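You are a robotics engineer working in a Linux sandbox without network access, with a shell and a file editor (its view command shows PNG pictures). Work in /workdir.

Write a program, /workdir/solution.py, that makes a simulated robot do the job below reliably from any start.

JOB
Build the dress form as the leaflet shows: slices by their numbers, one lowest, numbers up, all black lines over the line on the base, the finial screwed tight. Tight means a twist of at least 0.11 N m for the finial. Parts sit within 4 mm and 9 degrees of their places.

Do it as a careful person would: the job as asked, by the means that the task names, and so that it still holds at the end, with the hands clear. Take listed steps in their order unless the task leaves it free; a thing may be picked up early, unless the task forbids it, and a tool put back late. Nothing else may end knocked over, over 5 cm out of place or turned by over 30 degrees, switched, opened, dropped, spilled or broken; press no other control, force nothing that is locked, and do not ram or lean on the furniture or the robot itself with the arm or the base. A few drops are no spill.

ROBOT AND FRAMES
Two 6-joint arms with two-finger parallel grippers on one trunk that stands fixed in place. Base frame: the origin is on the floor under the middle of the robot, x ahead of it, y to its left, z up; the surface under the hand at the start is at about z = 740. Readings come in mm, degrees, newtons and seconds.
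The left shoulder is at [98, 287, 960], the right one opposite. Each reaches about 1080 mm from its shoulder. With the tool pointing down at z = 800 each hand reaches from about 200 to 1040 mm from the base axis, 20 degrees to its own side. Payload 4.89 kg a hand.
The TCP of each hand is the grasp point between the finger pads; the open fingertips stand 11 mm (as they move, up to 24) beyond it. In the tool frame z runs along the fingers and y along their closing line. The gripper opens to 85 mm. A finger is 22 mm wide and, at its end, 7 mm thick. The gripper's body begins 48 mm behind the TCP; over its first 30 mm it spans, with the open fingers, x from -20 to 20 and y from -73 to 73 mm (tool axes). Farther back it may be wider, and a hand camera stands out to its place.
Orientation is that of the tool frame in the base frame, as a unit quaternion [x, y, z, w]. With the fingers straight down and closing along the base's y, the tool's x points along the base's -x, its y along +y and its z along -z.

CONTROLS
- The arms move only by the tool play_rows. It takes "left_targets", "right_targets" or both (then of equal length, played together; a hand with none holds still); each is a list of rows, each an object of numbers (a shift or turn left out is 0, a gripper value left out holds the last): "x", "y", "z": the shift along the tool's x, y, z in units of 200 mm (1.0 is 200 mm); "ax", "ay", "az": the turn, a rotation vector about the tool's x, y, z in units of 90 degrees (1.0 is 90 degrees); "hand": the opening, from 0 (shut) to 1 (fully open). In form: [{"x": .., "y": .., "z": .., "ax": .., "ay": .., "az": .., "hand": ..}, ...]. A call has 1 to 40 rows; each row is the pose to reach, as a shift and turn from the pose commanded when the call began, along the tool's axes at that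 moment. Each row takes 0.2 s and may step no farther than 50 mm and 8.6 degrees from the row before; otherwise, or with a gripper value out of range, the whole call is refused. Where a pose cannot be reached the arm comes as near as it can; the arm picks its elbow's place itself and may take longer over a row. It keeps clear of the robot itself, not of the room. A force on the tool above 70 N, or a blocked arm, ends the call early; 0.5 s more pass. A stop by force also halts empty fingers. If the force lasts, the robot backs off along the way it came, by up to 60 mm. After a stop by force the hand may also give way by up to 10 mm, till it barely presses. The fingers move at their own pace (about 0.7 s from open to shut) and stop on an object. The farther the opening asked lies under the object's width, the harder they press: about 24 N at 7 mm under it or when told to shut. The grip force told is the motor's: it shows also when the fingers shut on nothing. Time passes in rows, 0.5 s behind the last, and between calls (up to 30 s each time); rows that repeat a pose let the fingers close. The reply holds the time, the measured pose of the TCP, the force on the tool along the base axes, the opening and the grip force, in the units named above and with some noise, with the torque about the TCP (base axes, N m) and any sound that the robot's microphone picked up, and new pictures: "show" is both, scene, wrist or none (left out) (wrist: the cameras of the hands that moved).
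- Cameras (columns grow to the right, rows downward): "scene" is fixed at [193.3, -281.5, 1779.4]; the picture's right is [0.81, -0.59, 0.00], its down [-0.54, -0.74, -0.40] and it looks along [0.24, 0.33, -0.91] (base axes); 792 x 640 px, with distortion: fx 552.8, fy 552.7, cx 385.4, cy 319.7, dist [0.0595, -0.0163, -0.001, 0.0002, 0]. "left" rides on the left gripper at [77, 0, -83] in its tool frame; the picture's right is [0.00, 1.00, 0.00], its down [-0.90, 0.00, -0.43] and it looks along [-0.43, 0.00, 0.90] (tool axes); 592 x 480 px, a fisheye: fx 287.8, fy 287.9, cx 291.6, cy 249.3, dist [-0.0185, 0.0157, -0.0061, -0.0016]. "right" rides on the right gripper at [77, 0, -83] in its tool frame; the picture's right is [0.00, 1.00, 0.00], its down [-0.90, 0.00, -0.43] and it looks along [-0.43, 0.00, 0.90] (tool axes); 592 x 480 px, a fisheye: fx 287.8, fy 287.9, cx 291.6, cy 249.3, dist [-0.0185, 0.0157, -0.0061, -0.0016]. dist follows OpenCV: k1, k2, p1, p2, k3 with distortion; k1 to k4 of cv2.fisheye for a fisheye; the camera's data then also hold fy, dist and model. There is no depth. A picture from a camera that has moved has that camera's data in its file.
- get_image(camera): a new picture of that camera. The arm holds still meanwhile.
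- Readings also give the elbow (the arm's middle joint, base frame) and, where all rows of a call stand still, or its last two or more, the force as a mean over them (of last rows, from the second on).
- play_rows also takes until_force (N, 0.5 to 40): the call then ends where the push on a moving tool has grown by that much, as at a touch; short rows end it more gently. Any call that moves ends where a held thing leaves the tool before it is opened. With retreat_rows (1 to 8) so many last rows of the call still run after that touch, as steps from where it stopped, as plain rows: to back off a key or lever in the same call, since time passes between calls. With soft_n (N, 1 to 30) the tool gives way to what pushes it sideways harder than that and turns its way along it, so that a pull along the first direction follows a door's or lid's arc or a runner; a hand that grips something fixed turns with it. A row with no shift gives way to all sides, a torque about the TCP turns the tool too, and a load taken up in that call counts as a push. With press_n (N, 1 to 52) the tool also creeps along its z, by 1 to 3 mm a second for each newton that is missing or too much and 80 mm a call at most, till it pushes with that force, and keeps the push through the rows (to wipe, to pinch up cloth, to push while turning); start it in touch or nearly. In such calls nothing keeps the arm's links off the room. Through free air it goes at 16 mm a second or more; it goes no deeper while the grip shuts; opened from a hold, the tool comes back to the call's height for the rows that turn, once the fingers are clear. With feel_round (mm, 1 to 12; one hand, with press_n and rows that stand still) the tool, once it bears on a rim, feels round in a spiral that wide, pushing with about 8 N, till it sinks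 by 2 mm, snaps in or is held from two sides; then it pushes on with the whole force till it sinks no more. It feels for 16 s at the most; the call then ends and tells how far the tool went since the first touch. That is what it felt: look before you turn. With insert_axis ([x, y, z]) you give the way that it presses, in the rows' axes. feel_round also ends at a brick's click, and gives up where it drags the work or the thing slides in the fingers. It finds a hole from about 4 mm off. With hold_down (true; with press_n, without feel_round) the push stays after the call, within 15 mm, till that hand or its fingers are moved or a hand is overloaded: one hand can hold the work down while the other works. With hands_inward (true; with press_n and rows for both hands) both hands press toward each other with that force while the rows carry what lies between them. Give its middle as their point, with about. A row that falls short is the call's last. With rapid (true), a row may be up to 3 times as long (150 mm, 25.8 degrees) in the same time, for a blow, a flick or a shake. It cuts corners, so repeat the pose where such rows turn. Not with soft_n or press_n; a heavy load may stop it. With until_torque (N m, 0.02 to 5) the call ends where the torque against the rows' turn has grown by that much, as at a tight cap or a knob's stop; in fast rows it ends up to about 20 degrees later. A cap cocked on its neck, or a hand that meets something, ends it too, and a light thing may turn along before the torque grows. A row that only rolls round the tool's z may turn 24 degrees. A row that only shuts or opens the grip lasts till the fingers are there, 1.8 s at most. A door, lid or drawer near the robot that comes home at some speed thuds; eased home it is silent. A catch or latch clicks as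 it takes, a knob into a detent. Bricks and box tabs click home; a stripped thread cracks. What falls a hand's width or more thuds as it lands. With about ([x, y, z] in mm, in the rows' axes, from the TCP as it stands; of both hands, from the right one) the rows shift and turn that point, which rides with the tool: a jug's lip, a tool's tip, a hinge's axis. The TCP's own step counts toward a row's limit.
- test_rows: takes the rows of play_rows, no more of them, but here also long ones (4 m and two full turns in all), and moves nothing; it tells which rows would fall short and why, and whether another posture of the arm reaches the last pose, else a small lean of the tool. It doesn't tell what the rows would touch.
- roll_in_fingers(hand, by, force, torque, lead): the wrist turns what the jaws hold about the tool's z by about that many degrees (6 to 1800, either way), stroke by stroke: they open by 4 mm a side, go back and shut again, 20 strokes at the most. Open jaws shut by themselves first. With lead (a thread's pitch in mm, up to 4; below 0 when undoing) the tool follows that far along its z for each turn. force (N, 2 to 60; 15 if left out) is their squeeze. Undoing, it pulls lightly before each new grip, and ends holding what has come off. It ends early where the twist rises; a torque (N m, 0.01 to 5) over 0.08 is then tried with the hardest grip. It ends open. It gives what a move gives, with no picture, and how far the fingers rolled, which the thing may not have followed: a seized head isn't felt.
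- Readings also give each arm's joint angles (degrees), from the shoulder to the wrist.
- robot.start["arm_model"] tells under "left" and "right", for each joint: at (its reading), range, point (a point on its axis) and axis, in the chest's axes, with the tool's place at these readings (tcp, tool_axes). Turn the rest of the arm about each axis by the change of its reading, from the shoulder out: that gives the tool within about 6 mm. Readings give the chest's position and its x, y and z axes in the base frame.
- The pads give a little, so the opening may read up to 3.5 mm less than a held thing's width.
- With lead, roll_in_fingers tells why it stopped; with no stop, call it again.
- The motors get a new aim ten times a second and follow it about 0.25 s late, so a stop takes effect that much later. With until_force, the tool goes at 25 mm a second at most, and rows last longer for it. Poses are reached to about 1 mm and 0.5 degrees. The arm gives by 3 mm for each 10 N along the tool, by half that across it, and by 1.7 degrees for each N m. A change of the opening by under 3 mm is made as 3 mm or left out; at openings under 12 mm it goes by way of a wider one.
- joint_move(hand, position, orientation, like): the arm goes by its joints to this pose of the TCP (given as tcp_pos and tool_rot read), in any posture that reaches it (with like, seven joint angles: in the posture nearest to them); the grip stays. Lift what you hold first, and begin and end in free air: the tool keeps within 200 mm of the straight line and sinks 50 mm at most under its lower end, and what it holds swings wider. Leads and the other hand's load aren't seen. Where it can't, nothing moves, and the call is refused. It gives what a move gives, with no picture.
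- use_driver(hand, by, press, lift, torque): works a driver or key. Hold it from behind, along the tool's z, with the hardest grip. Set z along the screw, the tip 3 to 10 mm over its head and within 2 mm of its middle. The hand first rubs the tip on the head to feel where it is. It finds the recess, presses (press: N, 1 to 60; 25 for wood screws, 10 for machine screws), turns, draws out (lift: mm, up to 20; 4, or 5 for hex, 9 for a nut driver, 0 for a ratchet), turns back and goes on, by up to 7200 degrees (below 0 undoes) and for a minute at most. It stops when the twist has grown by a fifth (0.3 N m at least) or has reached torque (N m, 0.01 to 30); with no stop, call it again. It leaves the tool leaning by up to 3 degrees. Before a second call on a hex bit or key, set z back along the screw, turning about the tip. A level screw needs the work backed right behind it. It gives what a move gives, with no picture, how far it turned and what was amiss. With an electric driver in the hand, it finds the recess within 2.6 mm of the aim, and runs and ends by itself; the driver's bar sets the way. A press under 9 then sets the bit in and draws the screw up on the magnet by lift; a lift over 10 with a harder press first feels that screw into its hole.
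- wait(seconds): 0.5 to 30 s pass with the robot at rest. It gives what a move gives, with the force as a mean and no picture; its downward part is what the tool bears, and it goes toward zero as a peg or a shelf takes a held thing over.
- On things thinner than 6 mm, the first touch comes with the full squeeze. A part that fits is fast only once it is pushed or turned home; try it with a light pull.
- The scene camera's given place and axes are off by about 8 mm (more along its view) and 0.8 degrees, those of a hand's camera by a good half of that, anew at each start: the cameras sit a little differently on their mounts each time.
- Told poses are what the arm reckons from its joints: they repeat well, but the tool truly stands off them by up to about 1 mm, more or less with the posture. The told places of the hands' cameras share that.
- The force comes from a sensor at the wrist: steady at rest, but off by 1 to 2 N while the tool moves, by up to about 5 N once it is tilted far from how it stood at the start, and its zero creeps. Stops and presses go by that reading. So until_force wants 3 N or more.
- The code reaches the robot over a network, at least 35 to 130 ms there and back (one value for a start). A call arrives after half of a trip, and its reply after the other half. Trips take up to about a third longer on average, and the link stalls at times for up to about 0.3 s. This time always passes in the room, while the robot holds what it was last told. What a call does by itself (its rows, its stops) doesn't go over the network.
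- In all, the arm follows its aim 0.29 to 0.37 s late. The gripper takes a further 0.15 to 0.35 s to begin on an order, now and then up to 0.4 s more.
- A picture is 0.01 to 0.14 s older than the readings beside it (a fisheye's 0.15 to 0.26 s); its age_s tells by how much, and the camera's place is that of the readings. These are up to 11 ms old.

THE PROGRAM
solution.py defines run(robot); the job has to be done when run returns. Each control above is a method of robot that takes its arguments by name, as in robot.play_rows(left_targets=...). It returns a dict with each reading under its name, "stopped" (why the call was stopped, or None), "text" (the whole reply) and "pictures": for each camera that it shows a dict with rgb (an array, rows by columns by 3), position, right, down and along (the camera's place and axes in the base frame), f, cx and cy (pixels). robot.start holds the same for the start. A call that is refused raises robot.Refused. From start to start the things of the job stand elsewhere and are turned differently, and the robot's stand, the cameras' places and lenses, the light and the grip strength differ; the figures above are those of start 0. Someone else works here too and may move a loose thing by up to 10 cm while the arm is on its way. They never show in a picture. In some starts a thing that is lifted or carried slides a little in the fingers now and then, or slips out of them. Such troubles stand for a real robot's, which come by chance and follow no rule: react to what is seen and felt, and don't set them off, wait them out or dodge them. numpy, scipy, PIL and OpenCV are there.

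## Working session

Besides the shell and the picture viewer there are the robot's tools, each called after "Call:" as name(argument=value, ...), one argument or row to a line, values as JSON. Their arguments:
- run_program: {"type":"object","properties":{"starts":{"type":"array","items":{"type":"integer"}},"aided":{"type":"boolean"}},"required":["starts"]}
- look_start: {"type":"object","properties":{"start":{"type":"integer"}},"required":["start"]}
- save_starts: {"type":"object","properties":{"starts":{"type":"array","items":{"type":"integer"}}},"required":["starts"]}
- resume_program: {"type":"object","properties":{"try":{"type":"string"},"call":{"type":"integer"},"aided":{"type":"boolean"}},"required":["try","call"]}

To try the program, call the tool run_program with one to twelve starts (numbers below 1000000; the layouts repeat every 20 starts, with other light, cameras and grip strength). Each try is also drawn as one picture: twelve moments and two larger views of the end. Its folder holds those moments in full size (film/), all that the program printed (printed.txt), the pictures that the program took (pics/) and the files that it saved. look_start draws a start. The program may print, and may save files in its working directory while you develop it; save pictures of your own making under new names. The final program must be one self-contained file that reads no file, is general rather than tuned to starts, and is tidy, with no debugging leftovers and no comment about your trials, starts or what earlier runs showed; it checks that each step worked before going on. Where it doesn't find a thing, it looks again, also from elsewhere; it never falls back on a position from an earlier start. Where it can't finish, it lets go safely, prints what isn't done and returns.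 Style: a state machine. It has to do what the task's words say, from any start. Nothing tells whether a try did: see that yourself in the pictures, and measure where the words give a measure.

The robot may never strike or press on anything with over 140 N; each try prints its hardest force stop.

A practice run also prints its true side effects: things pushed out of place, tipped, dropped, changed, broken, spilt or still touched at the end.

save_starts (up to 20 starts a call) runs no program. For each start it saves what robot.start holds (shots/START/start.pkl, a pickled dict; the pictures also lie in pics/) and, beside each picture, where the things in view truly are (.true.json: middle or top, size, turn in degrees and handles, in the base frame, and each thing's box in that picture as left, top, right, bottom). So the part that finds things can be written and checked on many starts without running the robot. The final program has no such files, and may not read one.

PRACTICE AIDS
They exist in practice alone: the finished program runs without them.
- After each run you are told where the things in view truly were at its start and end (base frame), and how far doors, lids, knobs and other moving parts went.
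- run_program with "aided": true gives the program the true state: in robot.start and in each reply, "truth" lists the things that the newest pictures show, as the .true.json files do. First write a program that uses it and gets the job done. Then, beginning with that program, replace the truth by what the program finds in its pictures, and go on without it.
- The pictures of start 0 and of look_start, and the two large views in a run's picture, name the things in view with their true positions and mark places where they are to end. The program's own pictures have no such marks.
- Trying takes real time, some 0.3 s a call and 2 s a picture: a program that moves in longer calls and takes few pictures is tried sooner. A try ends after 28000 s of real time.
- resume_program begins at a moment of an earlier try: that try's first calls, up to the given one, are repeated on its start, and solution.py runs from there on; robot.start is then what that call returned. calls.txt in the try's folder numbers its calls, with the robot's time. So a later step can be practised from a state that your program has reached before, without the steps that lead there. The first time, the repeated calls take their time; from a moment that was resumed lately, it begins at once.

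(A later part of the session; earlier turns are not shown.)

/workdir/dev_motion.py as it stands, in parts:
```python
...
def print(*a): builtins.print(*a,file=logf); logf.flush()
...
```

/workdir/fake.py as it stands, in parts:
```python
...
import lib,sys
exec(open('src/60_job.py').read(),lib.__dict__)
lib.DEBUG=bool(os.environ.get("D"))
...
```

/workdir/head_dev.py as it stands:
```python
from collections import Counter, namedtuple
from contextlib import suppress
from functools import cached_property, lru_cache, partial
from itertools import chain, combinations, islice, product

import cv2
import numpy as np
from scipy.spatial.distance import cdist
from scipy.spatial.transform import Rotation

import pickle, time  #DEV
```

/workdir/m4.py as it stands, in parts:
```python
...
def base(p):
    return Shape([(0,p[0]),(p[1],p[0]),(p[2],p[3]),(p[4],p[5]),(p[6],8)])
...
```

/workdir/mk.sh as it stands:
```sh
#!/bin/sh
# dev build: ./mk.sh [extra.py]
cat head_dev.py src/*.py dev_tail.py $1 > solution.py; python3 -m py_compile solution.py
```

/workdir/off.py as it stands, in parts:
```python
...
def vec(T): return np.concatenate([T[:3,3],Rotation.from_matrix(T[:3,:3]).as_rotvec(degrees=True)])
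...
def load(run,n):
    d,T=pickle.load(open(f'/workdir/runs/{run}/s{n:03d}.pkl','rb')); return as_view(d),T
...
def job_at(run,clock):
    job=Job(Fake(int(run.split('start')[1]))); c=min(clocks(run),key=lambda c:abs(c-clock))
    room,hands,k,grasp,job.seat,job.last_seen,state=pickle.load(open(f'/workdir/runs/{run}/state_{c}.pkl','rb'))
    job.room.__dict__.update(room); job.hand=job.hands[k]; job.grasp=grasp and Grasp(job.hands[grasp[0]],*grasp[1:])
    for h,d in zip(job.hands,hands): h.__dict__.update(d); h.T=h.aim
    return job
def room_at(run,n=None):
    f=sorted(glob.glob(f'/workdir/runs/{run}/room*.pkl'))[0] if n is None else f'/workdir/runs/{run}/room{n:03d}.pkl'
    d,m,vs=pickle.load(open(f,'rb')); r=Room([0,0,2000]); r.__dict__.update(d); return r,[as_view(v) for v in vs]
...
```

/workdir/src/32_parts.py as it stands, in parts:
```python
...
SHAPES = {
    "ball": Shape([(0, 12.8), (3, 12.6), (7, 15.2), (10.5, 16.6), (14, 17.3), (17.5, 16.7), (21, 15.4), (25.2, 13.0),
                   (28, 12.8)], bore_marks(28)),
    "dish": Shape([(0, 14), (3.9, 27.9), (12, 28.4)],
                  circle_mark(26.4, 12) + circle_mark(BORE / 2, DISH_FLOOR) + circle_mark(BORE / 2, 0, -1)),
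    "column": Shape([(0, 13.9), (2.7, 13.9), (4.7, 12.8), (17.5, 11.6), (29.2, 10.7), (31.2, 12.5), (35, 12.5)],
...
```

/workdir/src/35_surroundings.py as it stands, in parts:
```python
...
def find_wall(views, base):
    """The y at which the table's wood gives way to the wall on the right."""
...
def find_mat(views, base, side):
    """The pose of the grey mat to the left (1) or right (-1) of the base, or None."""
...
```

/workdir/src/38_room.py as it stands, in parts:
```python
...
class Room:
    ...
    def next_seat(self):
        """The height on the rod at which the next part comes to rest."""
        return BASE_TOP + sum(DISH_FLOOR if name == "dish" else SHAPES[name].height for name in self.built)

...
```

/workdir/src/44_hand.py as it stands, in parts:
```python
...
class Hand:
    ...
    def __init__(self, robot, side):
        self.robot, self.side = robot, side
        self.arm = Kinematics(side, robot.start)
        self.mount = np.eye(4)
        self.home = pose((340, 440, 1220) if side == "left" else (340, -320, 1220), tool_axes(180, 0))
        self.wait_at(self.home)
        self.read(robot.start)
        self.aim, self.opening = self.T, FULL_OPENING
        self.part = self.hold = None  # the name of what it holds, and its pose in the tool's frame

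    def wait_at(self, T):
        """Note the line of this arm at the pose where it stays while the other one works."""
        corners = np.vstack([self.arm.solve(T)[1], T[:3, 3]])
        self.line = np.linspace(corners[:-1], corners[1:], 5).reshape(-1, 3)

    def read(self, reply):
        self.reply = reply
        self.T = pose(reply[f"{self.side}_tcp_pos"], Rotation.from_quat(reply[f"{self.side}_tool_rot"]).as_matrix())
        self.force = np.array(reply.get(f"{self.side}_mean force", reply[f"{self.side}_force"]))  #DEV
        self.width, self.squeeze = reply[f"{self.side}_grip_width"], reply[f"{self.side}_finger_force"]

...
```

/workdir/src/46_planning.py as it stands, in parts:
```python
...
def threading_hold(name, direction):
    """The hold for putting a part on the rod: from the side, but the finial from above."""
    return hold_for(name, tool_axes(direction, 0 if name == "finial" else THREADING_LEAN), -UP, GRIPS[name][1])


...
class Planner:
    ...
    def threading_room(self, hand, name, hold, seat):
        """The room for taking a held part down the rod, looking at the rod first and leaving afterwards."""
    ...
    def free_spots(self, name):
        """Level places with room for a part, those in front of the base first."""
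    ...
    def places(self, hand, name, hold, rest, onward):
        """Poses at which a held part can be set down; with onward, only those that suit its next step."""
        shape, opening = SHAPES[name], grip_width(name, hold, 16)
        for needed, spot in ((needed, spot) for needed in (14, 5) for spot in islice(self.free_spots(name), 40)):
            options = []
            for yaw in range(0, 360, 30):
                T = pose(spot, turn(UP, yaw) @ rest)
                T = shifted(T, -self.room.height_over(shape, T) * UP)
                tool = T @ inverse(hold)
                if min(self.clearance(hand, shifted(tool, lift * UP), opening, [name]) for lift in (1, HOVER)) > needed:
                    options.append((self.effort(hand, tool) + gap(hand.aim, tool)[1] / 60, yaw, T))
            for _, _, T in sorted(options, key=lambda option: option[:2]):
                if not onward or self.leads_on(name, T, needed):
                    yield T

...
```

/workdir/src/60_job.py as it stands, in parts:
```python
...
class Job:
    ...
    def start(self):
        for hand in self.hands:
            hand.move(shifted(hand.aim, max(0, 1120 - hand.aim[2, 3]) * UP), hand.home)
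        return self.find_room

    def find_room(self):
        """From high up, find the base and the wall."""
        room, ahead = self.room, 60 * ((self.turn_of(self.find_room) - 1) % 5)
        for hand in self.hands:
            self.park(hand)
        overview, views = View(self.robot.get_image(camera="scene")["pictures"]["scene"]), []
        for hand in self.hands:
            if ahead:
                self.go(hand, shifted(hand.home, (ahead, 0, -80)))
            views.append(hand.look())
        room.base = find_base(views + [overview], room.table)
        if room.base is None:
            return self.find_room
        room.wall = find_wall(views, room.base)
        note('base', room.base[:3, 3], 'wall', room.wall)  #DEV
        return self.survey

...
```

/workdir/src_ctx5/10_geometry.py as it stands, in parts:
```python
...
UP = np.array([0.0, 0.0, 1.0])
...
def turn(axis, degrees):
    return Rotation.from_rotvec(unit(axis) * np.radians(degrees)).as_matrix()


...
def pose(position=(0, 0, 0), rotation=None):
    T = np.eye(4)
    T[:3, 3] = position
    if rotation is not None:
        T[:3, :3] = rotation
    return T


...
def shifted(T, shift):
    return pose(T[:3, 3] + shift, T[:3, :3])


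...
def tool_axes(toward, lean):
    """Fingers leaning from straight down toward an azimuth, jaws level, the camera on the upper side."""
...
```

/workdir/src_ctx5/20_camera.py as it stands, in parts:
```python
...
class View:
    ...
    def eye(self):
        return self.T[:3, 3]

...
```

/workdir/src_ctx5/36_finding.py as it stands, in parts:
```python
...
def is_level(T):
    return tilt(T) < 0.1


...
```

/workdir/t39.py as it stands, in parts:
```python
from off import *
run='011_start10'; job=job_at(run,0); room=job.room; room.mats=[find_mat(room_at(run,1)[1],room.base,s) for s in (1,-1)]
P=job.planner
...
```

```bash
cd /workdir; grep -h "wall" runs/011*/log.txt runs/009*/log.txt | cut -c1-100; python3 - <<'E'
from off import *
for n in range(20):
    t=json.load(open(glob.glob(f'shots/{n}/pics/*scene.true.json')[0])) if (json:=__import__('json')) else 0
    t=t if isinstance(t,list) else t.get('things',t)
    for x in t:
        if 'base' in x['name'] or 'stand' in x['name']: print(n,{k:v for k,v in x.items() if k not in('box',)})
s=dev.start(0); print(s['arm_model']['right']['range'])
E
```

```text
base [490.02 -92.98 740.  ] wall -705.48291015625
base [ 572.56 -119.52  740.  ] wall -702.0209350585938
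base [524.4  -80.97 740.  ] wall -653.470458984375
base [673.32 -16.19 740.  ] wall -651.1942749023438
base [674.25 -10.64 740.  ] wall -605.6390380859375
base [431.07 -61.25 740.  ] wall -653.747314453125
base [474.63 -60.08 740.  ] wall -647.5765380859375
base [434.07 -75.67 740.  ] wall -650.669189453125
base [700.98 -37.48 740.  ] wall -652.4839477539062
base [744.39 588.81 740.  ] wall 53.81278991699219
base [497.64  38.7  740.  ] wall -551.2998657226562
base [489.89 -93.02 740.  ] wall -705.5230712890625
base [485.6  -21.33 740.  ] wall -598.826416015625
base [449.02 -34.02 740.  ] wall -656.5226440429688
0 {'name': 'dress form base', 'centre': [508.0, 43.0, 875.0], 'size': [116.0, 116.0, 270.0], 'yaw': 11.0, 'tilt': 0, 'foot_top_z': [740.0, 1010.0]}
1 {'name': 'dress form base', 'centre': [493.0, -96.0, 875.0], 'size': [116.0, 116.0, 270.0], 'yaw': -58.0, 'tilt': 0, 'foot_top_z': [740.0, 1010.0]}
2 {'name': 'dress form base', 'centre': [437.0, -11.0, 875.0], 'size': [116.0, 116.0, 270.0], 'yaw': -89.0, 'tilt': 0, 'foot_top_z': [740.0, 1010.0]}
3 {'name': 'dress form base', 'centre': [489.0, -95.0, 875.0], 'size': [116.0, 116.0, 270.0], 'yaw': -87.0, 'tilt': 0, 'foot_top_z': [740.0, 1010.0]}
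4 {'name': 'dress form base', 'centre': [464.0, -147.0, 875.0], 'size': [116.0, 116.0, 270.0], 'yaw': -15.0, 'tilt': 0, 'foot_top_z': [740.0, 1010.0]}
5 {'name': 'dress form base', 'centre': [432.0, -73.0, 875.0], 'size': [116.0, 116.0, 270.0], 'yaw': 69.0, 'tilt': 0, 'foot_top_z': [740.0, 1010.0]}
6 {'name': 'dress form base', 'centre': [716.0, -65.0, 875.0], 'size': [116.0, 116.0, 270.0], 'yaw': 56.0, 'tilt': 0, 'foot_top_z': [740.0, 1010.0]}
7 {'name': 'dress form base', 'centre': [577.0, -3.0, 875.0], 'size': [116.0, 116.0, 270.0], 'yaw': -128.0, 'tilt': 0, 'foot_top_z': [740.0, 1010.0]}
8 {'name': 'dress form base', 'centre': [466.0, -74.0, 875.0], 'size': [116.0, 116.0, 270.0], 'yaw': 176.0, 'tilt': 0, 'foot_top_z': [740.0, 1010.0]}
9 {'name': 'dress form base', 'centre': [670.0, -77.0, 875.0], 'size': [116.0, 116.0, 270.0], 'yaw': 91.0, 'tilt': 0, 'foot_top_z': [740.0, 1010.0]}
10 {'name': 'dress form base', 'centre': [571.0, -117.0, 875.0], 'size': [116.0, 116.0, 270.0], 'yaw': -169.0, 'tilt': 0, 'foot_top_z': [740.0, 1010.0]}
11 {'name': 'dress form base', 'centre': [490.0, -22.0, 875.0], 'size': [116.0, 116.0, 270.0], 'yaw': 143.0, 'tilt': 0, 'foot_top_z': [740.0, 1010.0]}
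12 {'name': 'dress form base', 'centre': [531.0, -79.0, 875.0], 'size': [116.0, 116.0, 270.0], 'yaw': 95.0, 'tilt': 0, 'foot_top_z': [740.0, 1010.0]}
13 {'name': 'dress form base', 'centre': [677.0, -21.0, 875.0], 'size': [116.0, 116.0, 270.0], 'yaw': -98.0, 'tilt': 0, 'foot_top_z': [740.0, 1010.0]}
14 {'name': 'dress form base', 'centre': [693.0, 12.0, 875.0], 'size': [116.0, 116.0, 270.0], 'yaw': -99.0, 'tilt': 0, 'foot_top_z': [740.0, 1010.0]}
15 {'name': 'dress form base', 'centre': [458.0, -28.0, 875.0], 'size': [116.0, 116.0, 270.0], 'yaw': 72.0, 'tilt': 0, 'foot_top_z': [740.0, 1010.0]}
16 {'name': 'dress form base', 'centre': [536.0, -52.0, 875.0], 'size': [116.0, 116.0, 270.0], 'yaw': 112.0, 'tilt': 0, 'foot_top_z': [740.0, 1010.0]}
17 {'name': 'dress form base', 'centre': [679.0, -19.0, 875.0], 'size': [116.0, 116.0, 270.0], 'yaw': -9.0, 'tilt': 0, 'foot_top_z': [740.0, 1010.0]}
18 {'name': 'dress form base', 'centre': [436.0, -52.0, 875.0], 'size': [116.0, 116.0, 270.0], 'yaw': -94.0, 'tilt': 0, 'foot_top_z': [740.0, 1010.0]}
19 {'name': 'dress form base', 'centre': [479.0, -56.0, 875.0], 'size': [116.0, 116.0, 270.0], 'yaw': 120.0, 'tilt': 0, 'foot_top_z': [740.0, 1010.0]}
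[[-170.0, 170.0], [-95.0, 112.0], [0.0, 0.0], [2.0, 164.0], [-66.0, 273.0], [-170.0, 170.0], [-175.0, 175.0]]
```

```bash
cd /workdir; cat > t40.py <<'E'
from off import *
run='011_start10'; job=job_at(run,0); room=job.room; room.mats=[find_mat(room_at(run,1)[1],room.base,s) for s in (1,-1)]
P=job.planner; room.loose={}
b0=room.base.copy(); l0=room.leaflet.copy(); print(vec(l0),vec(b0))
for name,done in (('plate',3),('slice 12',15)):
  room.built={}
  for n in list(SHAPES)[:done]: room.built[n]=pose(room.next_seat()*UP)
  for x in (420,500,600,730):
    for y in (-160,-60,50):
        room.wall=y-570; room.leaflet=shifted(l0,(x-b0[0,3],y-b0[1,3],0))
        h=job.hands[1]; h.home=pose((340,max(-440,room.wall+230),1220),tool_axes(180,0)); h.wait_at(h.home)
        out=[]
        for yaw in range(-90,90,10):
            room.base=pose((x,y,740),turn(UP,yaw))
            r=[max(P.threading_room(hand,name,threading_hold(name,d),np.eye(4)) for d in (0,180)) for hand in job.hands]
            out.append(f'{max(r[0],-9):3.0f}/{max(r[1],-9):<3.0f}'.replace('-9',' .'))
        print(name[:5],x,f'{y:4d}',' '.join(out))
E
python3 t40.py
```

```text
[726.41  -5.21 740.     1.73 -59.82   3.  ] [ 570.87 -116.77  740.     -0.     -0.   -169.5 ]
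plate 420 -160  56/39   52/53   31/56   12/56    ./56    ./55   19/41   38/40    5/28    ./16    ./-6    2/2    17/17   38/38   49/56   46/56   46/38   49/25 
plate 420  -60  48/42   45/47   40/52   27/56    ./56    ./55    ./40   27/42   48/49   53/45   34/30   16/2    17/17   38/37   56/39   49/43   46/51   46/37 
plate 420   50  43/28   27/33   16/39   35/47   32/56   30/55   30/30   11/11   32/21   48/54   48/47   41/26   40/ .   38/ .   56/ .   56/11   51/16   47/22 
plate 500 -160  54/49   56/55   39/56   20/56    ./56    ./55    9/44   28/52   47/40   42/21   13/-6   -1/2    15/17   38/38   51/44   47/38   46/34   48/46 
plate 500  -60  48/46   54/47   56/53   35/56   15/56    ./55    ./41   17/46   36/56   56/40   50/19   42/ .   40/ .   38/17   56/27   50/31   46/38   46/46 
plate 500   50  46/40   46/43   40/47   33/51   29/56   15/55    ./40    ./42   21/50   42/56   56/35   46/16   41/ .   38/ .   56/17   56/37   52/37   47/38 
plate 600 -160  52/48   56/54   47/56   27/56    9/56    ./55    ./50   18/54   36/32   56/12   52/ .   15/ .    ./22    ./38   36/43   48/50   46/46   47/46 
plate 600  -60  47/46   53/48   56/53   42/56   22/56    ./45    ./44    ./54   25/49   45/29   56/9    47/ .   35/ .   14/23   56/43   52/56   47/51   46/46 
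plate 600   50  46/47   47/46   52/47   56/53   41/56   21/40    ./41    ./47   11/56   30/44   51/24   53/ .   35/ .   38/ .   56/24   56/43   52/52   47/49 
plate 730 -160  50/47   56/52   55/56   35/40   18/41    ./47    ./56    ./44   25/25   43/ .   56/ .   49/ .   36/23    ./43    ./56    ./52   35/47   46/46 
plate 730  -60  47/46   52/48   56/53   48/40   29/40   11/43    ./51    ./56   16/38   33/20   53/ .   54/ .   45/8    40/27   13/46    ./56   48/52   46/47 
plate 730   50  46/47   47/46   53/48   56/ .   45/24   25/41    ./45    ./55    ./52   21/32   39/15   56/ .   50/ .   42/12   40/30   40/50   53/56   47/51 
slice 420 -160  56/56   52/56   31/56   12/56    ./56    ./56   19/56   38/56    3/56    ./56    ./56   33/56   56/56   56/56   49/56   46/56   46/56   49/56 
slice 420  -60  48/56   52/56   45/56   27/56    ./56    ./56    ./56   27/56   48/56   53/56   45/54   56/43   56/35   56/33   56/35   49/39   46/47   46/56 
slice 420   50  46/28   46/33   33/39   31/47   27/56   25/56   28/56   37/56   50/49   56/51   56/47   56/26   56/ .   56/ .   56/ .   56/8    51/14   47/22 
slice 500 -160  54/56   56/56   39/56   20/56    ./56    ./56    9/56   28/56   47/56   43/47   24/37   22/32   12/32   56/34   51/40   47/51   46/56   47/56 
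slice 500  -60  47/47   54/56   56/54   35/56   15/56    ./56    ./56   17/56   36/56   56/40   49/19   42/ .   55/ .   56/17   56/35   51/39   46/48   46/46 
slice 500   50  46/39   46/42   49/47   40/51   36/56   15/56    ./56    ./42   21/50   42/56   56/35   55/16   56/ .   56/ .   56/17   56/35   52/36   47/37 
slice 600 -160  52/56   56/54   47/56   28/56   10/56    ./53    ./50   18/54   36/33   56/13   52/ .   14/ .    ./22    ./43   35/49   48/49   46/46   47/46 
slice 600  -60  47/46   53/48   56/53   42/56   22/56    ./42    ./44    ./53   25/50   45/29   56/10   47/ .   33/ .   10/22   56/43   52/56   47/51   46/46 
slice 600   50  46/47   47/46   51/47   56/53   41/56   21/40    ./41    ./47   11/56   30/44   51/24   53/ .   33/ .   41/ .   56/24   56/43   52/51   47/48 
slice 730 -160  50/47   56/53   55/56   35/40   18/41    ./47    ./56    ./44   25/25   43/ .   56/ .   49/ .   36/23    ./43    ./56    ./52   35/47   46/46 
slice 730  -60  47/46   52/48   56/53   48/40   29/40   11/43    ./50    ./56   16/38   33/20   53/ .   54/ .   45/8    40/27   11/46    ./56   48/52   46/47 
slice 730   50  46/46   47/46   52/48   56/ .   45/22   25/40    ./45    ./55    ./52   21/32   39/15   56/ .   50/ .   42/12   40/30   41/50   53/56   47/51 
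```

```bash
cd /workdir; python3 - <<'E'
from off import *
run='011_start18'; job=job_at(run,0); room=job.room; room.mats=[find_mat(room_at(run,1)[1],room.base,s) for s in (1,-1)]
for n,T in room.loose.items(): print(n,vec(T),is_level(T))
print(room.wall,vec(room.leaflet))
E
grep -E "grasp|GRASP" runs/011_start18/log.txt | head -20
```

```text
slice 7 [288.52 351.57 748.24  -0.19  -0.22  89.35] False
slice 4 [ 369.79  319.4   748.78    0.29    0.55 -105.79] False
slice 8 [ 356.19 -325.25  748.     -0.     -0.    -96.34] True
slice 9 [356.98 220.35 748.59   1.57  -1.13 -98.91] False
slice 10 [ 277.1  -325.17  748.      0.      0.    -86.98] True
slice 2 [267.96 249.5  748.16   0.21  -1.34  90.  ] False
slice 3 [ 277.4  -225.23  748.     -0.     -0.    -96.01] True
slice 6 [ 284.99 -457.1   748.     -0.     -0.   -122.61] True
slice 11 [489.81 342.9  748.71   1.13  -0.36 -70.17] False
slice 5 [415.47  71.02 748.14   1.08   3.62 174.73] False
slice 1 [ 395.25 -476.4   746.45    5.84   18.88 -151.91] False
slice 12 [318.18  85.77 740.     0.     0.   174.19] True
ball [ 356.27 -225.23  748.      0.      0.     83.28] True
plate [ 441.87 -191.7   748.      0.      0.     81.33] True
finial [ 526.02 -255.47  748.     -0.     -0.   -150.54] True
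column [518.03 167.51 748.3    0.25  -0.05 163.15] False
cap [ 427.01 -395.26  748.      0.      0.    120.57] True
dish [437.22 210.75 740.     0.     0.   148.98] True
neck [282.24 165.3  747.64  -1.09   1.92  -0.09] False
-653.747314453125 [656.93 -29.   740.     2.83 -59.79   4.92]
grasp right [ 356.27 -225.23  748.      0.      0.     83.28] tool az -177 lean 55 direct 56
grasp left [437.22 210.75 740.     0.     0.   148.98] tool az -111 lean 55 direct 79
grasp left [434.11 210.41 740.     0.     0.   148.86] tool az -131 lean 55 direct 79
grasp left [434.19 210.47 740.     0.     0.   148.88] tool az -131 lean 55 direct 79
grasp left [433.63 210.87 740.     0.     0.   148.86] tool az -131 lean 55 direct 79
grasp left [433.38 210.5  740.     0.     0.   148.85] tool az -131 lean 55 direct 79
grasp left [433.47 210.27 740.     0.     0.   148.82] tool az -131 lean 55 direct 79
grasp left [433.55 210.59 740.     0.     0.   148.78] tool az -131 lean 55 direct 79
grasp left [434.43 210.11 740.     0.     0.   148.82] tool az -131 lean 55 direct 79
grasp left [436.02 210.1  740.     0.     0.   137.08] tool az -103 lean 55 direct 68
grasp left [435.01 210.09 740.     0.     0.   137.02] tool az -103 lean 55 direct 68
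```

```bash
cd /workdir; python3 - <<'E'
import re
def sub(f,a,b):
    s=open(f).read(); assert s.count(a)==1,(f,a,s.count(a)); open(f,'w').write(s.replace(a,b))
sub('src/44_hand.py','''        self.home = pose((340, 440, 1220) if side == "left" else (340, -320, 1220), tool_axes(180, 0))
        self.wait_at(self.home)
''','''        self.set_home(440 if side == "left" else -320)
''')
sub('src/44_hand.py','''    def wait_at(self, T):''','''    def set_home(self, y):
        self.home = pose((340, y, 1220), tool_axes(180, 0))
        self.wait_at(self.home)

    def wait_at(self, T):''')
sub('src/60_job.py','''        room.wall = find_wall(views, room.base)
''','''        room.wall = find_wall(views, room.base)
        self.hands[1].set_home(np.clip(room.wall + 230, -480, -320))
''')
sub('src/46_planning.py','''islice(self.free_spots(name), 40)):''','''islice(self.free_spots(name), 0, 45, 3)):''')
E
cat src/35_surroundings.py | sed -n 1,200p
```

```text
# ----------------------------------------------------------------------------- finding the base and its surroundings

MAT_HEIGHT = 8.0
MAT_HALF = np.array([160.0, 150.0, MAT_HEIGHT])
LEAFLET_WIDTH, LEAFLET_LENGTH = 420.0, 300.0


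def find_base(views, table):
    """Where the base stands, as a pose without its turn, or None."""
    plans = [Plan([view], (600, 0, table + 12), (400, 450), 2.5) for view in views]
    radius = np.linalg.norm(level_grid((0, 0, 0), 80, plans[0].step), axis=2)
    disc, rim = np.float32(radius < BASE.radius - 4), np.float32((radius > BASE.radius + 4) & (radius < 80))
    scores = np.array([cv2.filter2D(np.float32(plan.tinted("brown")), -1, disc / disc.sum() - rim / rim.sum())
                       for plan in plans])
    cell = np.unravel_index((np.maximum(scores, 0) ** 2).sum(0).argmax(), scores.shape[1:])
    note('base scores', scores[:, cell[0], cell[1]])  #DEV
    if scores[:, cell[0], cell[1]].max() < 0.5:
        return None
    T = pose((*plans[0].grid[cell][:2], table))
    return fit(BASE, T, best_views(views, T[:3, 3], 6), (10, 6, 3, 2, 1), (20, 20, 0.01, 0.01, 0.01, 0.01))[0]


def find_line(base, views):
    """The direction of the dark line between two white ones on the base, and how well it shows."""
    angles, radii = np.arange(0, 360, 0.5), np.arange(26, 52, 2.0)
    out = np.array([heading(a) for a in angles])[:, None]
    middle = base[:3, 3] + out * radii[:, None] + np.interp(radii, *BASE.rings[:0:-1, 1::-1].T)[:, None] * UP
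    score, count = np.zeros(len(angles)), np.zeros(len(angles))
    for view in views:
        tones, valid = view.plan(np.stack([middle + np.cross(UP, out) * side for side in (-8, -3.5, 0, 3.5, 8)]))
        blue, valid = tones[..., 2], valid.all(0)
        stripes = np.minimum(blue[1] - (blue[0] + blue[2]) / 2, blue[3] - (blue[4] + blue[2]) / 2)
        score += (stripes * valid).sum(1)
        count += valid.sum(1)
    score /= count + len(radii) / 2
    return float(angles[score.argmax()]), float(score.max())


def find_wall(views, base):
    """The y at which the table's wood gives way to the wall on the right."""
    plan = Plan(views, base[:3, 3] + (-30, -600, 0), (200, 250), 2.5)
    yellow = np.ma.masked_array(plan.blurred(plan.yellow, 3), cv2.erode(np.uint8(plan.valid), plan.disc(20)) == 0)
    step = np.ma.median(yellow[:, 8:] - yellow[:, :-8], axis=0).filled(0)
    step[(~yellow.mask[:, :-8]).mean(0) < 0.3] = 0
    return float(plan.grid[0, np.argmax(step > 0.5 * step.max()) + 10, 1])


def find_mat(views, base, side):
    """The pose of the grey mat to the left (1) or right (-1) of the base, or None."""
    plan = Plan(views, base[:3, 3] + (-50, 300 * side, MAT_HEIGHT), (270, 280), 4.0)
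    grey = plan.valid & (plan.yellow < np.percentile(plan.yellow[plan.valid], 12) + 0.07)
    spots, yaws = level_grid((0, 0, 0), 240, plan.step), np.arange(-90, 90, 3)
    beyond = [(np.abs(spots @ turn(UP, yaw)) - MAT_HALF)[..., :2].max(2) for yaw in yaws]
    scores = np.array([cv2.filter2D(np.float32(grey), -1, np.float32(2 * (out < 0) - (out < 20)) / (out < 0).sum(),
                                    borderType=cv2.BORDER_CONSTANT) for out in beyond])
    yaw, row, column = np.unravel_index(scores.argmax(), scores.shape)
    T = pose((*plan.grid[row, column, :2], base[2, 3]), turn(UP, yaws[yaw]))
    felt = Shape([(0, 0.1), (0.1, 0.1)], box_mark(-156, 156, -146, 146, MAT_HEIGHT, -1))
    T, quality = fit(felt, T, best_views(views, T[:3, 3], 5), (12, 6, 3, 2), (20, 20, 0.01, 0.01, 0.01, 5))
    note('mat', side, round(scores.max(), 2), round(quality, 2))  #DEV
    return T if scores.max() > 0.4 and quality > 0.15 else None


def raised_spots(views):
    """Places of marks that two views show alike."""
    sift = cv2.SIFT_create(900)
    features = [sift.detectAndCompute(cv2.cvtColor(view.rgb, cv2.COLOR_RGB2GRAY), 1 - view.hidden) for view in views]
    spots = [np.zeros((0, 3))]
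    for (a, (keys_a, marks_a)), (b, (keys_b, marks_b)) in combinations(zip(views, features), 2):
        if min(len(keys_a), len(keys_b)) < 10:
            continue
        found = [m for m, n in cv2.BFMatcher().knnMatch(marks_a, marks_b, k=2) if m.distance < 0.7 * n.distance]
        if found:
            u = a.rays([keys_a[m.queryIdx].pt for m in found]) @ a.T[:3, :3].T
            v = b.rays([keys_b[m.trainIdx].pt for m in found]) @ b.T[:3, :3].T
            normal, line = np.cross(u, v), b.eye - a.eye
            depth = (np.cross(line, v) * normal).sum(1) / ((normal ** 2).sum(1) + 1e-9)
            good = (np.abs(unit(normal) @ line) < 2) & (np.linalg.norm(normal, axis=1) > 0.15) & (depth > 80)
            spots.append((a.eye + u * depth[:, None])[good])
    return np.concatenate(spots)


def find_leaflet(views, base):
    """Pose of the middle of the leaflet's foot, with x up its slope and z out of its face, or None."""
    spots = raised_spots(views)
    offsets = spots - base[:3, 3]
    spots = spots[(offsets[:, 0] > 80) & (offsets[:, 0] < 500) & (offsets[:, 2] > 20) & (offsets[:, 2] < 330)]
    if len(spots) < 20:
        return None
    corners = spots[np.random.default_rng(0).integers(len(spots), size=(3, 600))]
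    normals = unit(np.cross(corners[1] - corners[0], corners[2] - corners[0]))
    on_plane = np.abs(normals @ spots.T - (normals * corners[0]).sum(1)[:, None]) < 4
    votes = on_plane.sum(1) * (np.abs(normals[:, 0]) > 0.5)
    if votes.max() < 15:
        return None
    spots = spots[on_plane[votes.argmax()]]
    normal = np.linalg.svd(spots - spots.mean(0), full_matrices=False)[2][2]
    normal *= -np.sign(normal[0])
    across = unit(np.cross(normal, UP))
    slope = np.cross(across, normal)
    foot = spots.mean(0) - slope * (spots.mean(0)[2] - base[2, 3]) / slope[2]
    T = pose(foot, np.column_stack([slope, across, normal]))
    sheet = apply(T, level_grid((70, 0, 0), (55, LEAFLET_WIDTH), 3.0))
    seen = [np.ma.masked_array(tones[..., 1] - tones[..., 2], ~valid) for tones, valid in (v.plan(sheet) for v in views)]
    yellow = np.ma.median(np.ma.concatenate(seen), axis=0).filled(0.25)
    width = int(LEAFLET_WIDTH / 3)
    middle = (np.convolve(yellow, np.ones(width), "valid").argmin() + width / 2) * 3 - LEAFLET_WIDTH
    return T @ pose((0, middle, 0))
```

```bash
cd /workdir; ./mk.sh; python3 -m pyflakes solution.py 2>&1 | head; python3 -m pylint --version 2>&1 | head -1; cat src/20_camera.py src/30_shapes.py
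```

```text
python3.13: No module named pyflakes
python3.13: No module named pylint
# ----------------------------------------------------------------------------- cameras

class View:
    """One picture with the place of its camera."""

    def __init__(self, picture):
        self.rgb = np.ascontiguousarray(picture["rgb"], np.uint8)
        self.told = pose(picture["position"], Rotation.from_matrix(
            np.column_stack([picture["right"], picture["down"], picture["along"]])).as_matrix())
        self.T = self.told
        self.focal = np.array([picture["f"], picture.get("fy", picture["f"])])
        self.centre = np.array([picture["cx"], picture["cy"]])
        self.dist = np.array(picture.get("dist", np.zeros(5)), float)
        self.fisheye = picture.get("model") == "fisheye"
        self.hidden = np.zeros(self.rgb.shape[:2], np.uint8)

    @property
    def eye(self):
        return self.T[:3, 3]

    @cached_property
    def tones(self):
        """Logarithmic colours: a shadow shifts the three channels alike."""
        return np.log(cv2.GaussianBlur(self.rgb.astype(np.float32), (0, 0), 0.6) + 12)

    def project(self, points):
        local = (points - self.eye) @ self.T[:3, :3]
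        x, y, z = local[..., 0], local[..., 1], local[..., 2]
        d = self.dist
        if self.fisheye:
            r = np.hypot(x, y) + 1e-9
            a = np.minimum(np.arctan2(r, z), 1.4)
            a2 = a * a
            scale = a * (1 + a2 * (d[0] + a2 * (d[1] + a2 * (d[2] + a2 * d[3])))) / r
            u, v = x * scale, y * scale
        else:
            x, y = x / np.maximum(z, 1e-3), y / np.maximum(z, 1e-3)
            r2 = np.minimum(x * x + y * y, 2.0)
            scale = 1 + r2 * (d[0] + r2 * (d[1] + r2 * d[4]))
            u = x * scale + 2 * d[2] * x * y + d[3] * (r2 + 2 * x * x)
            v = y * scale + d[2] * (r2 + 2 * y * y) + 2 * d[3] * x * y
        return np.stack([u, v], -1) * self.focal + self.centre

    def rays(self, pixels):
        """Directions of sight in the camera's own axes."""
        K = np.array([[self.focal[0], 0, self.centre[0]], [0, self.focal[1], self.centre[1]], [0, 0, 1]])
        undo = cv2.fisheye.undistortPoints if self.fisheye else cv2.undistortPoints
        flat = undo(np.asarray(pixels, float).reshape(-1, 1, 2), K, self.dist).reshape(-1, 2)
        return unit(np.column_stack([flat, np.ones(len(flat))]))

    def sees(self, pixels):
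        """Which pixels lie in the picture and are not covered by the hand."""
        height, width = self.hidden.shape
        u, v = pixels[..., 0], pixels[..., 1]
        inside = (u > 2) & (v > 2) & (u < width - 3) & (v < height - 3)
        if self.fisheye:
            inside &= np.hypot(u - self.centre[0], v - self.centre[1]) < 1.03 * self.focal[0]
        rows, columns = np.clip(v, 0, height - 1).astype(int), np.clip(u, 0, width - 1).astype(int)
        return inside & (self.hidden[rows, columns] == 0)

    def sample(self, pixels, image=None):
        image = self.tones if image is None else image
        count = int(np.prod(pixels.shape[:-1]))
        grid = np.zeros((-(-count // 1024) * 1024, 2), np.float32)
        grid[:count] = pixels.reshape(-1, 2)
        values = cv2.remap(image, grid.reshape(-1, 1024, 2), None, cv2.INTER_LINEAR, borderMode=cv2.BORDER_REPLICATE)
        return values.reshape(len(grid), -1)[:count].reshape(pixels.shape[:-1] + image.shape[2:])

    def plan(self, points, image=None):
        """The picture's values at these points of the room, and where they are valid."""
        pixels = self.project(points)
        return self.sample(pixels, image), self.sees(pixels)

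    def hide(self, corners):
        """Mark what lies behind a convex piece of the hand."""
        outline = cv2.convexHull(self.project(corners).astype(np.int32))
        cv2.fillConvexPoly(self.hidden, outline, 1)


def level_grid(centre, half, step):
    """Points of a level square or rectangle: rows run along x and columns along y."""
    half = np.broadcast_to(half, 2)
    xs, ys = (np.arange(-int(h / step), int(h / step) + 1) * step for h in half)
    return np.stack(np.broadcast_arrays(xs[:, None], ys[None, :], 0.0), -1).astype(np.float32) + np.float32(centre)


def shared_spots(views, grid):
    """Pixel pairs that show the same spot of the table in two views."""
    sift = cv2.SIFT_create(1500, contrastThreshold=0.015)
    plans, features = [], []
    for view in views:
        rgb, valid = view.plan(grid, view.rgb)
        valid &= unit(view.eye - grid)[..., 2] > 0.6
        plans.append(cv2.cvtColor(rgb, cv2.COLOR_RGB2GRAY))
        keys, descriptors = sift.detectAndCompute(plans[-1], cv2.erode(valid.astype(np.uint8), np.ones((15, 15))))
        features.append((np.float32([key.pt for key in keys]), descriptors))
    along_columns, along_rows = grid[0, 1] - grid[0, 0], grid[1, 0] - grid[0, 0]
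    pairs = []
    for i, j in combinations(range(len(views)), 2):
        (spots_i, marks_i), (spots_j, marks_j) = features[i], features[j]
        if len(spots_i) < 10 or len(spots_j) < 10:
            continue
        near = (np.linalg.norm(spots_i[:, None] - spots_j[None], axis=2) < 30).astype(np.uint8)
        found = [m[0] for m in cv2.BFMatcher().knnMatch(marks_i, marks_j, k=2, mask=near)
                 if m and m[0].distance < 220 and (len(m) == 1 or m[0].distance < 0.7 * m[1].distance)]
        if len(found) < 8:
            continue
        spots = spots_i[[m.queryIdx for m in found]], spots_j[[m.trainIdx for m in found]]
        pixels = [views[k].project(grid[0, 0] + s[:, :1] * along_columns + s[:, 1:] * along_rows)
                  for k, s in zip((i, j), spots)]
        pairs.append((i, j, views[i].rays(pixels[0]), views[j].rays(pixels[1])))
    return pairs


def find_mount(views, grid):
    """How a hand's camera sits off its told place: the shift that makes rays to shared spots meet.

    Returns that correction and how many pairs of rays meet under it.
    """
    pairs = shared_spots(views, grid)
    if not pairs:
        return np.eye(4), 0

    def misses(v):
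        cameras = [view.told @ nudge(v[:6]) @ nudge(own) for view, own in zip(views, v[6:].reshape(-1, 6))]
        angles = []
        for i, j, rays_i, rays_j in pairs:
            a, b = rays_i @ cameras[i][:3, :3].T, rays_j @ cameras[j][:3, :3].T
            line = unit(cameras[j][:3, 3] - cameras[i][:3, 3])
            size = np.sqrt(2 - (a @ line) ** 2 - (b @ line) ** 2)
            angles.append(np.cross(a, b) @ line / size * views[i].focal[0])
        return np.concatenate(angles)

    spread = np.concatenate([[5, 5, 5, 0.6, 0.6, 0.6], np.tile([0.15, 0.15, 0.15, 0.02, 0.02, 0.02], len(views))])
    v = np.zeros(len(spread))
    for scale in (3.0, 1.5, 0.7, 0.4, 0.4):
        residual = misses(v)
        slopes = np.column_stack([(misses(v + step) - residual) / 0.01 for step in 0.01 * np.eye(len(v))])
        weight = 1 / (1 + (residual / scale) ** 2) ** 2 / (2 * scale) ** 2
        v -= np.linalg.solve(slopes.T @ (weight[:, None] * slopes) + np.diag(spread ** -2.0),
                             slopes.T @ (weight * residual) + v / spread ** 2)
    return nudge(v[:6]), int((np.abs(misses(v)) < 0.7).sum())


# ----------------------------------------------------------------------------- shapes and their fit to pictures

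def circle_mark(radius, z, facing=1):
    """Edge points (place, tangent, inside's brightness, facing) of a circle on a flat face."""
    count = max(16, int(2 * radius))
    a = np.arange(count) * 2 * np.pi / count
    step = 2 * np.pi * radius / count
    return [(radius * c, radius * s, z, -s * step, c * step, 0, 0, facing) for c, s in zip(np.cos(a), np.sin(a))]


def box_mark(x0, x1, y0, y1, z, shade, sides=(0, 1, 2, 3), facing=1):
    """Edge points of a rectangle on a flat face; shade tells whether it is lighter (1) or darker (-1)."""
    corners = np.array([[x0, y0, z], [x1, y0, z], [x1, y1, z], [x0, y1, z], [x0, y0, z]])
    points = []
    for side in sides:
        start, run = corners[side], corners[side + 1] - corners[side]
        count = max(2, int(np.linalg.norm(run) / 2))
        points += [(*(start + run * (k + 1) / (count + 1)), *(run / count), shade, facing) for k in range(count)]
    return points


class Shape:
    """A thing in its own frame: the origin is the lower end of its hole and z runs up the hole.

    Its wall is lofted through rings (height, half length, half width, shift along y, squareness).
    """

    def __init__(self, rings, marks=()):
        self.rings = np.array([ring if len(ring) == 5 else (*ring, ring[1], 0, 2) for ring in rings], float)
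        self.marks = np.array(marks, float).reshape(-1, 8)
        self.height = self.rings[-1, 0]
        self.radius = self.rings[:, 1].max()
        self.footprint = 4 * self.radius * self.rings[:, 2].max()
        z, a, b, shift, power = self.rings.T[:, :, None]
        angles = np.arange(48) * np.pi / 24
        scale = (np.abs(np.cos(angles)) ** power + np.abs(np.sin(angles)) ** power) ** (-1 / power)
        self.wall = np.stack([a * np.cos(angles) * scale, shift + b * np.sin(angles) * scale, z + 0 * scale], -1)
        self.around = (np.roll(self.wall, -1, 1) - np.roll(self.wall, 1, 1)) / 2
        self.rise = np.diff(self.wall, axis=0)
        lid = np.broadcast_to(UP, (1, 48, 3))
        self.normals = np.concatenate([-lid, unit(np.cross(self.around[1:] + self.around[:-1], self.rise)), lid])
        self.sharp = (self.normals[1:] * self.normals[:-1]).sum(-1) < 0.6
        self.middle = np.array([0, 0, self.height / 2])

    def scaled(self, long, wide):
        """The same shape pressed together to these shares of its length and width."""
        return Shape(self.rings * (1, long, wide, wide, 1), self.marks * (long, wide, 1, long, wide, 1, 1, 1))

    def distance(self, points):
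        """About how far these points lie outside the shape; below zero inside it."""
        z = points[..., 2]
        a, b, shift, power = (np.interp(z, self.rings[:, 0], column) for column in self.rings.T[1:])
        x, y = np.abs(points[..., 0]) + 1e-6, np.abs(points[..., 1] - shift)
        size = ((x / a) ** power + (y / b) ** power) ** (1 / power)
        return np.maximum(np.hypot(x, y) * (1 - 1 / size), np.maximum(self.rings[0, 0] - z, z - self.height))

    def edges(self, eye):
        """Outline, creases and marks seen from the eye: places, tangents as long as their share, and shades."""
        facing = (self.normals * (eye - np.concatenate([self.wall[:1], self.wall]))).sum(-1)
        below, above = facing[:-1] > 0, facing[1:] > 0
        shown = (below != above) | (below & above & self.sharp)
        points, tangents = [self.wall[shown]], [self.around[shown]]
        here, beside = facing[1:-1], np.roll(facing[1:-1], -1, 1)
        for band, k in zip(*np.nonzero((here > 0) != (beside > 0))):
            share = here[band, k] / (here[band, k] - beside[band, k])
            foot, head = self.wall[band:band + 2, k] * (1 - share) + self.wall[band:band + 2, (k + 1) % 48] * share
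            count = int(np.clip(np.linalg.norm(head - foot) / 2, 1, 40))
            points.append(foot + (head - foot) * (np.arange(count)[:, None] + 0.5) / count)
            tangents.append(np.tile((head - foot) / count, (count, 1)))
        points, tangents = np.concatenate(points), np.concatenate(tangents)
        sight = points[:, None] + unit(eye - points)[:, None] * np.array([1.5, 4, 7, 11, 17, 26, 40])[:, None]
        clear = (self.distance(sight) > -0.3).all(1)
        marks = self.marks[(unit(eye - self.marks[:, :3])[:, 2] * self.marks[:, 7]) > 0.25]
        return (np.concatenate([points[clear], marks[:, :3]]), np.concatenate([tangents[clear], marks[:, 3:6]]),
                np.concatenate([np.zeros(clear.sum()), marks[:, 6]]))


class Assembly:
    """Shapes that are fitted as one, each with its pose in their common frame."""

    def __init__(self, members):
        self.members = members

    def edges(self, eye):
        found = [(T, *shape.edges(apply(inverse(T), eye))) for shape, T in self.members]
        placed = [(apply(T, points), tangents @ T[:3, :3].T, shades) for T, points, tangents, shades in found]
        return tuple(map(np.concatenate, zip(*placed)))


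def trace(shape, T, view, reach):
    """Search across each edge of the shape, up to reach mm, for the picture's edge.

    Each row holds: place, direction of search, offset found (mm), its clarity (0 to 1), pixel size, length in pixels.
    """
    points, tangents, shades = shape.edges(apply(inverse(T), view.eye))
    points, tangents = apply(T, points), tangents @ T[:3, :3].T
    pixel = np.linalg.norm(points - view.eye, axis=1) / view.focal[0]
    across = np.cross(tangents, unit(points - view.eye))
    length = np.linalg.norm(across, axis=1) / pixel
    span = max(2, int(round(reach / pixel.mean()))) if len(points) else 2
    steps = np.arange(-span - 2, span + 3)
    pixels = view.project(points[:, None] + (unit(across) * pixel[:, None])[:, None] * steps[:, None])
    seen = view.sees(pixels[:, span:span + 5:2]).all(1)
    if seen.sum() < 4:
        return np.zeros((0, 10))
    points, across, shades, pixel, length, pixels = (a[seen] for a in (points, across, shades, pixel, length, pixels))
    tones = view.sample(pixels)
    rgb = np.exp(tones)
    slope = np.linalg.norm(rgb[:, 2:] - rgb[:, :-2], axis=2)
    change = tones[:, 3:-1] - tones[:, 1:-3]
    light = change.mean(2)
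    contrast = np.hypot(light, 2.5 * change.std(2))
    before, peak, after = slope[:, :-2], slope[:, 1:-1], slope[:, 2:]
    clarity = contrast / (contrast + 0.12) * (contrast > 0.03)
    clarity *= (peak >= before) & (peak > after) & (shades[:, None] * light >= 0) & view.sees(pixels[:, 2:-2])
    best = (clarity * np.exp(-0.7 * (steps[2:-2] / span) ** 2)).argmax(1)
    before, peak, after, clarity = (a[np.arange(len(best)), best] for a in (before, peak, after, clarity))
    offset = best - span + np.clip((after - before) / (2 * (2 * peak - before - after) + 1e-6), -0.5, 0.5)
    return np.column_stack([points, unit(across), offset * pixel, clarity, pixel, length])


def support(rows):
    """How much of the searched outline lies on clear edges (0 to 1)."""
    offset, clarity, pixel, length = rows[:, 6:].T
    return float((clarity * np.exp(-(offset / (0.25 + 0.7 * pixel)) ** 2)) @ length / (length.sum() + 20))


def fit(shape, T, views, reaches=(5, 3, 1.5, 1, 1), spread=(20, 20, 20, 20, 20, 20), pivot=None, axes=None):
    """Move a shape's pose until its edges lie on those of the pictures; returns the pose and its support.

    Spread says how far the pose is expected to move: along and about these axes, in mm and degrees.
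    """
    pivot = shape.middle if pivot is None else pivot
    frame = np.kron(np.eye(2), np.eye(3) if axes is None else axes)
    stiffness, moved = frame / np.square(spread) @ frame.T, np.zeros(6)
    for reach in reaches:
        rows = np.concatenate([trace(shape, T, view, reach) for view in views] + [np.zeros((0, 10))])
        centre = apply(T, pivot)
        offset, clarity, pixel, length = rows[:, 6:].T
        slopes = np.column_stack([rows[:, 3:6], np.cross(rows[:, :3] - centre, rows[:, 3:6]) * np.pi / 180])
        v = np.zeros(6)
        for tolerance in (reach, reach / 2, reach / 4, reach / 4):
            weight = clarity ** 2 * np.minimum(length, 8) / (4 * pixel) ** 2
            weight = weight / (1 + ((offset - slopes @ v) / (tolerance + 0.5 * pixel)) ** 2) ** 2
            v = np.linalg.solve(slopes.T @ (weight[:, None] * slopes) + stiffness,
                                slopes.T @ (weight * offset) - stiffness @ moved)
        moved += v
        T = pose(centre) @ nudge(v) @ pose(-centre) @ T
    return T, support(np.concatenate([trace(shape, T, view, 1) for view in views] + [np.zeros((0, 10))]))
```

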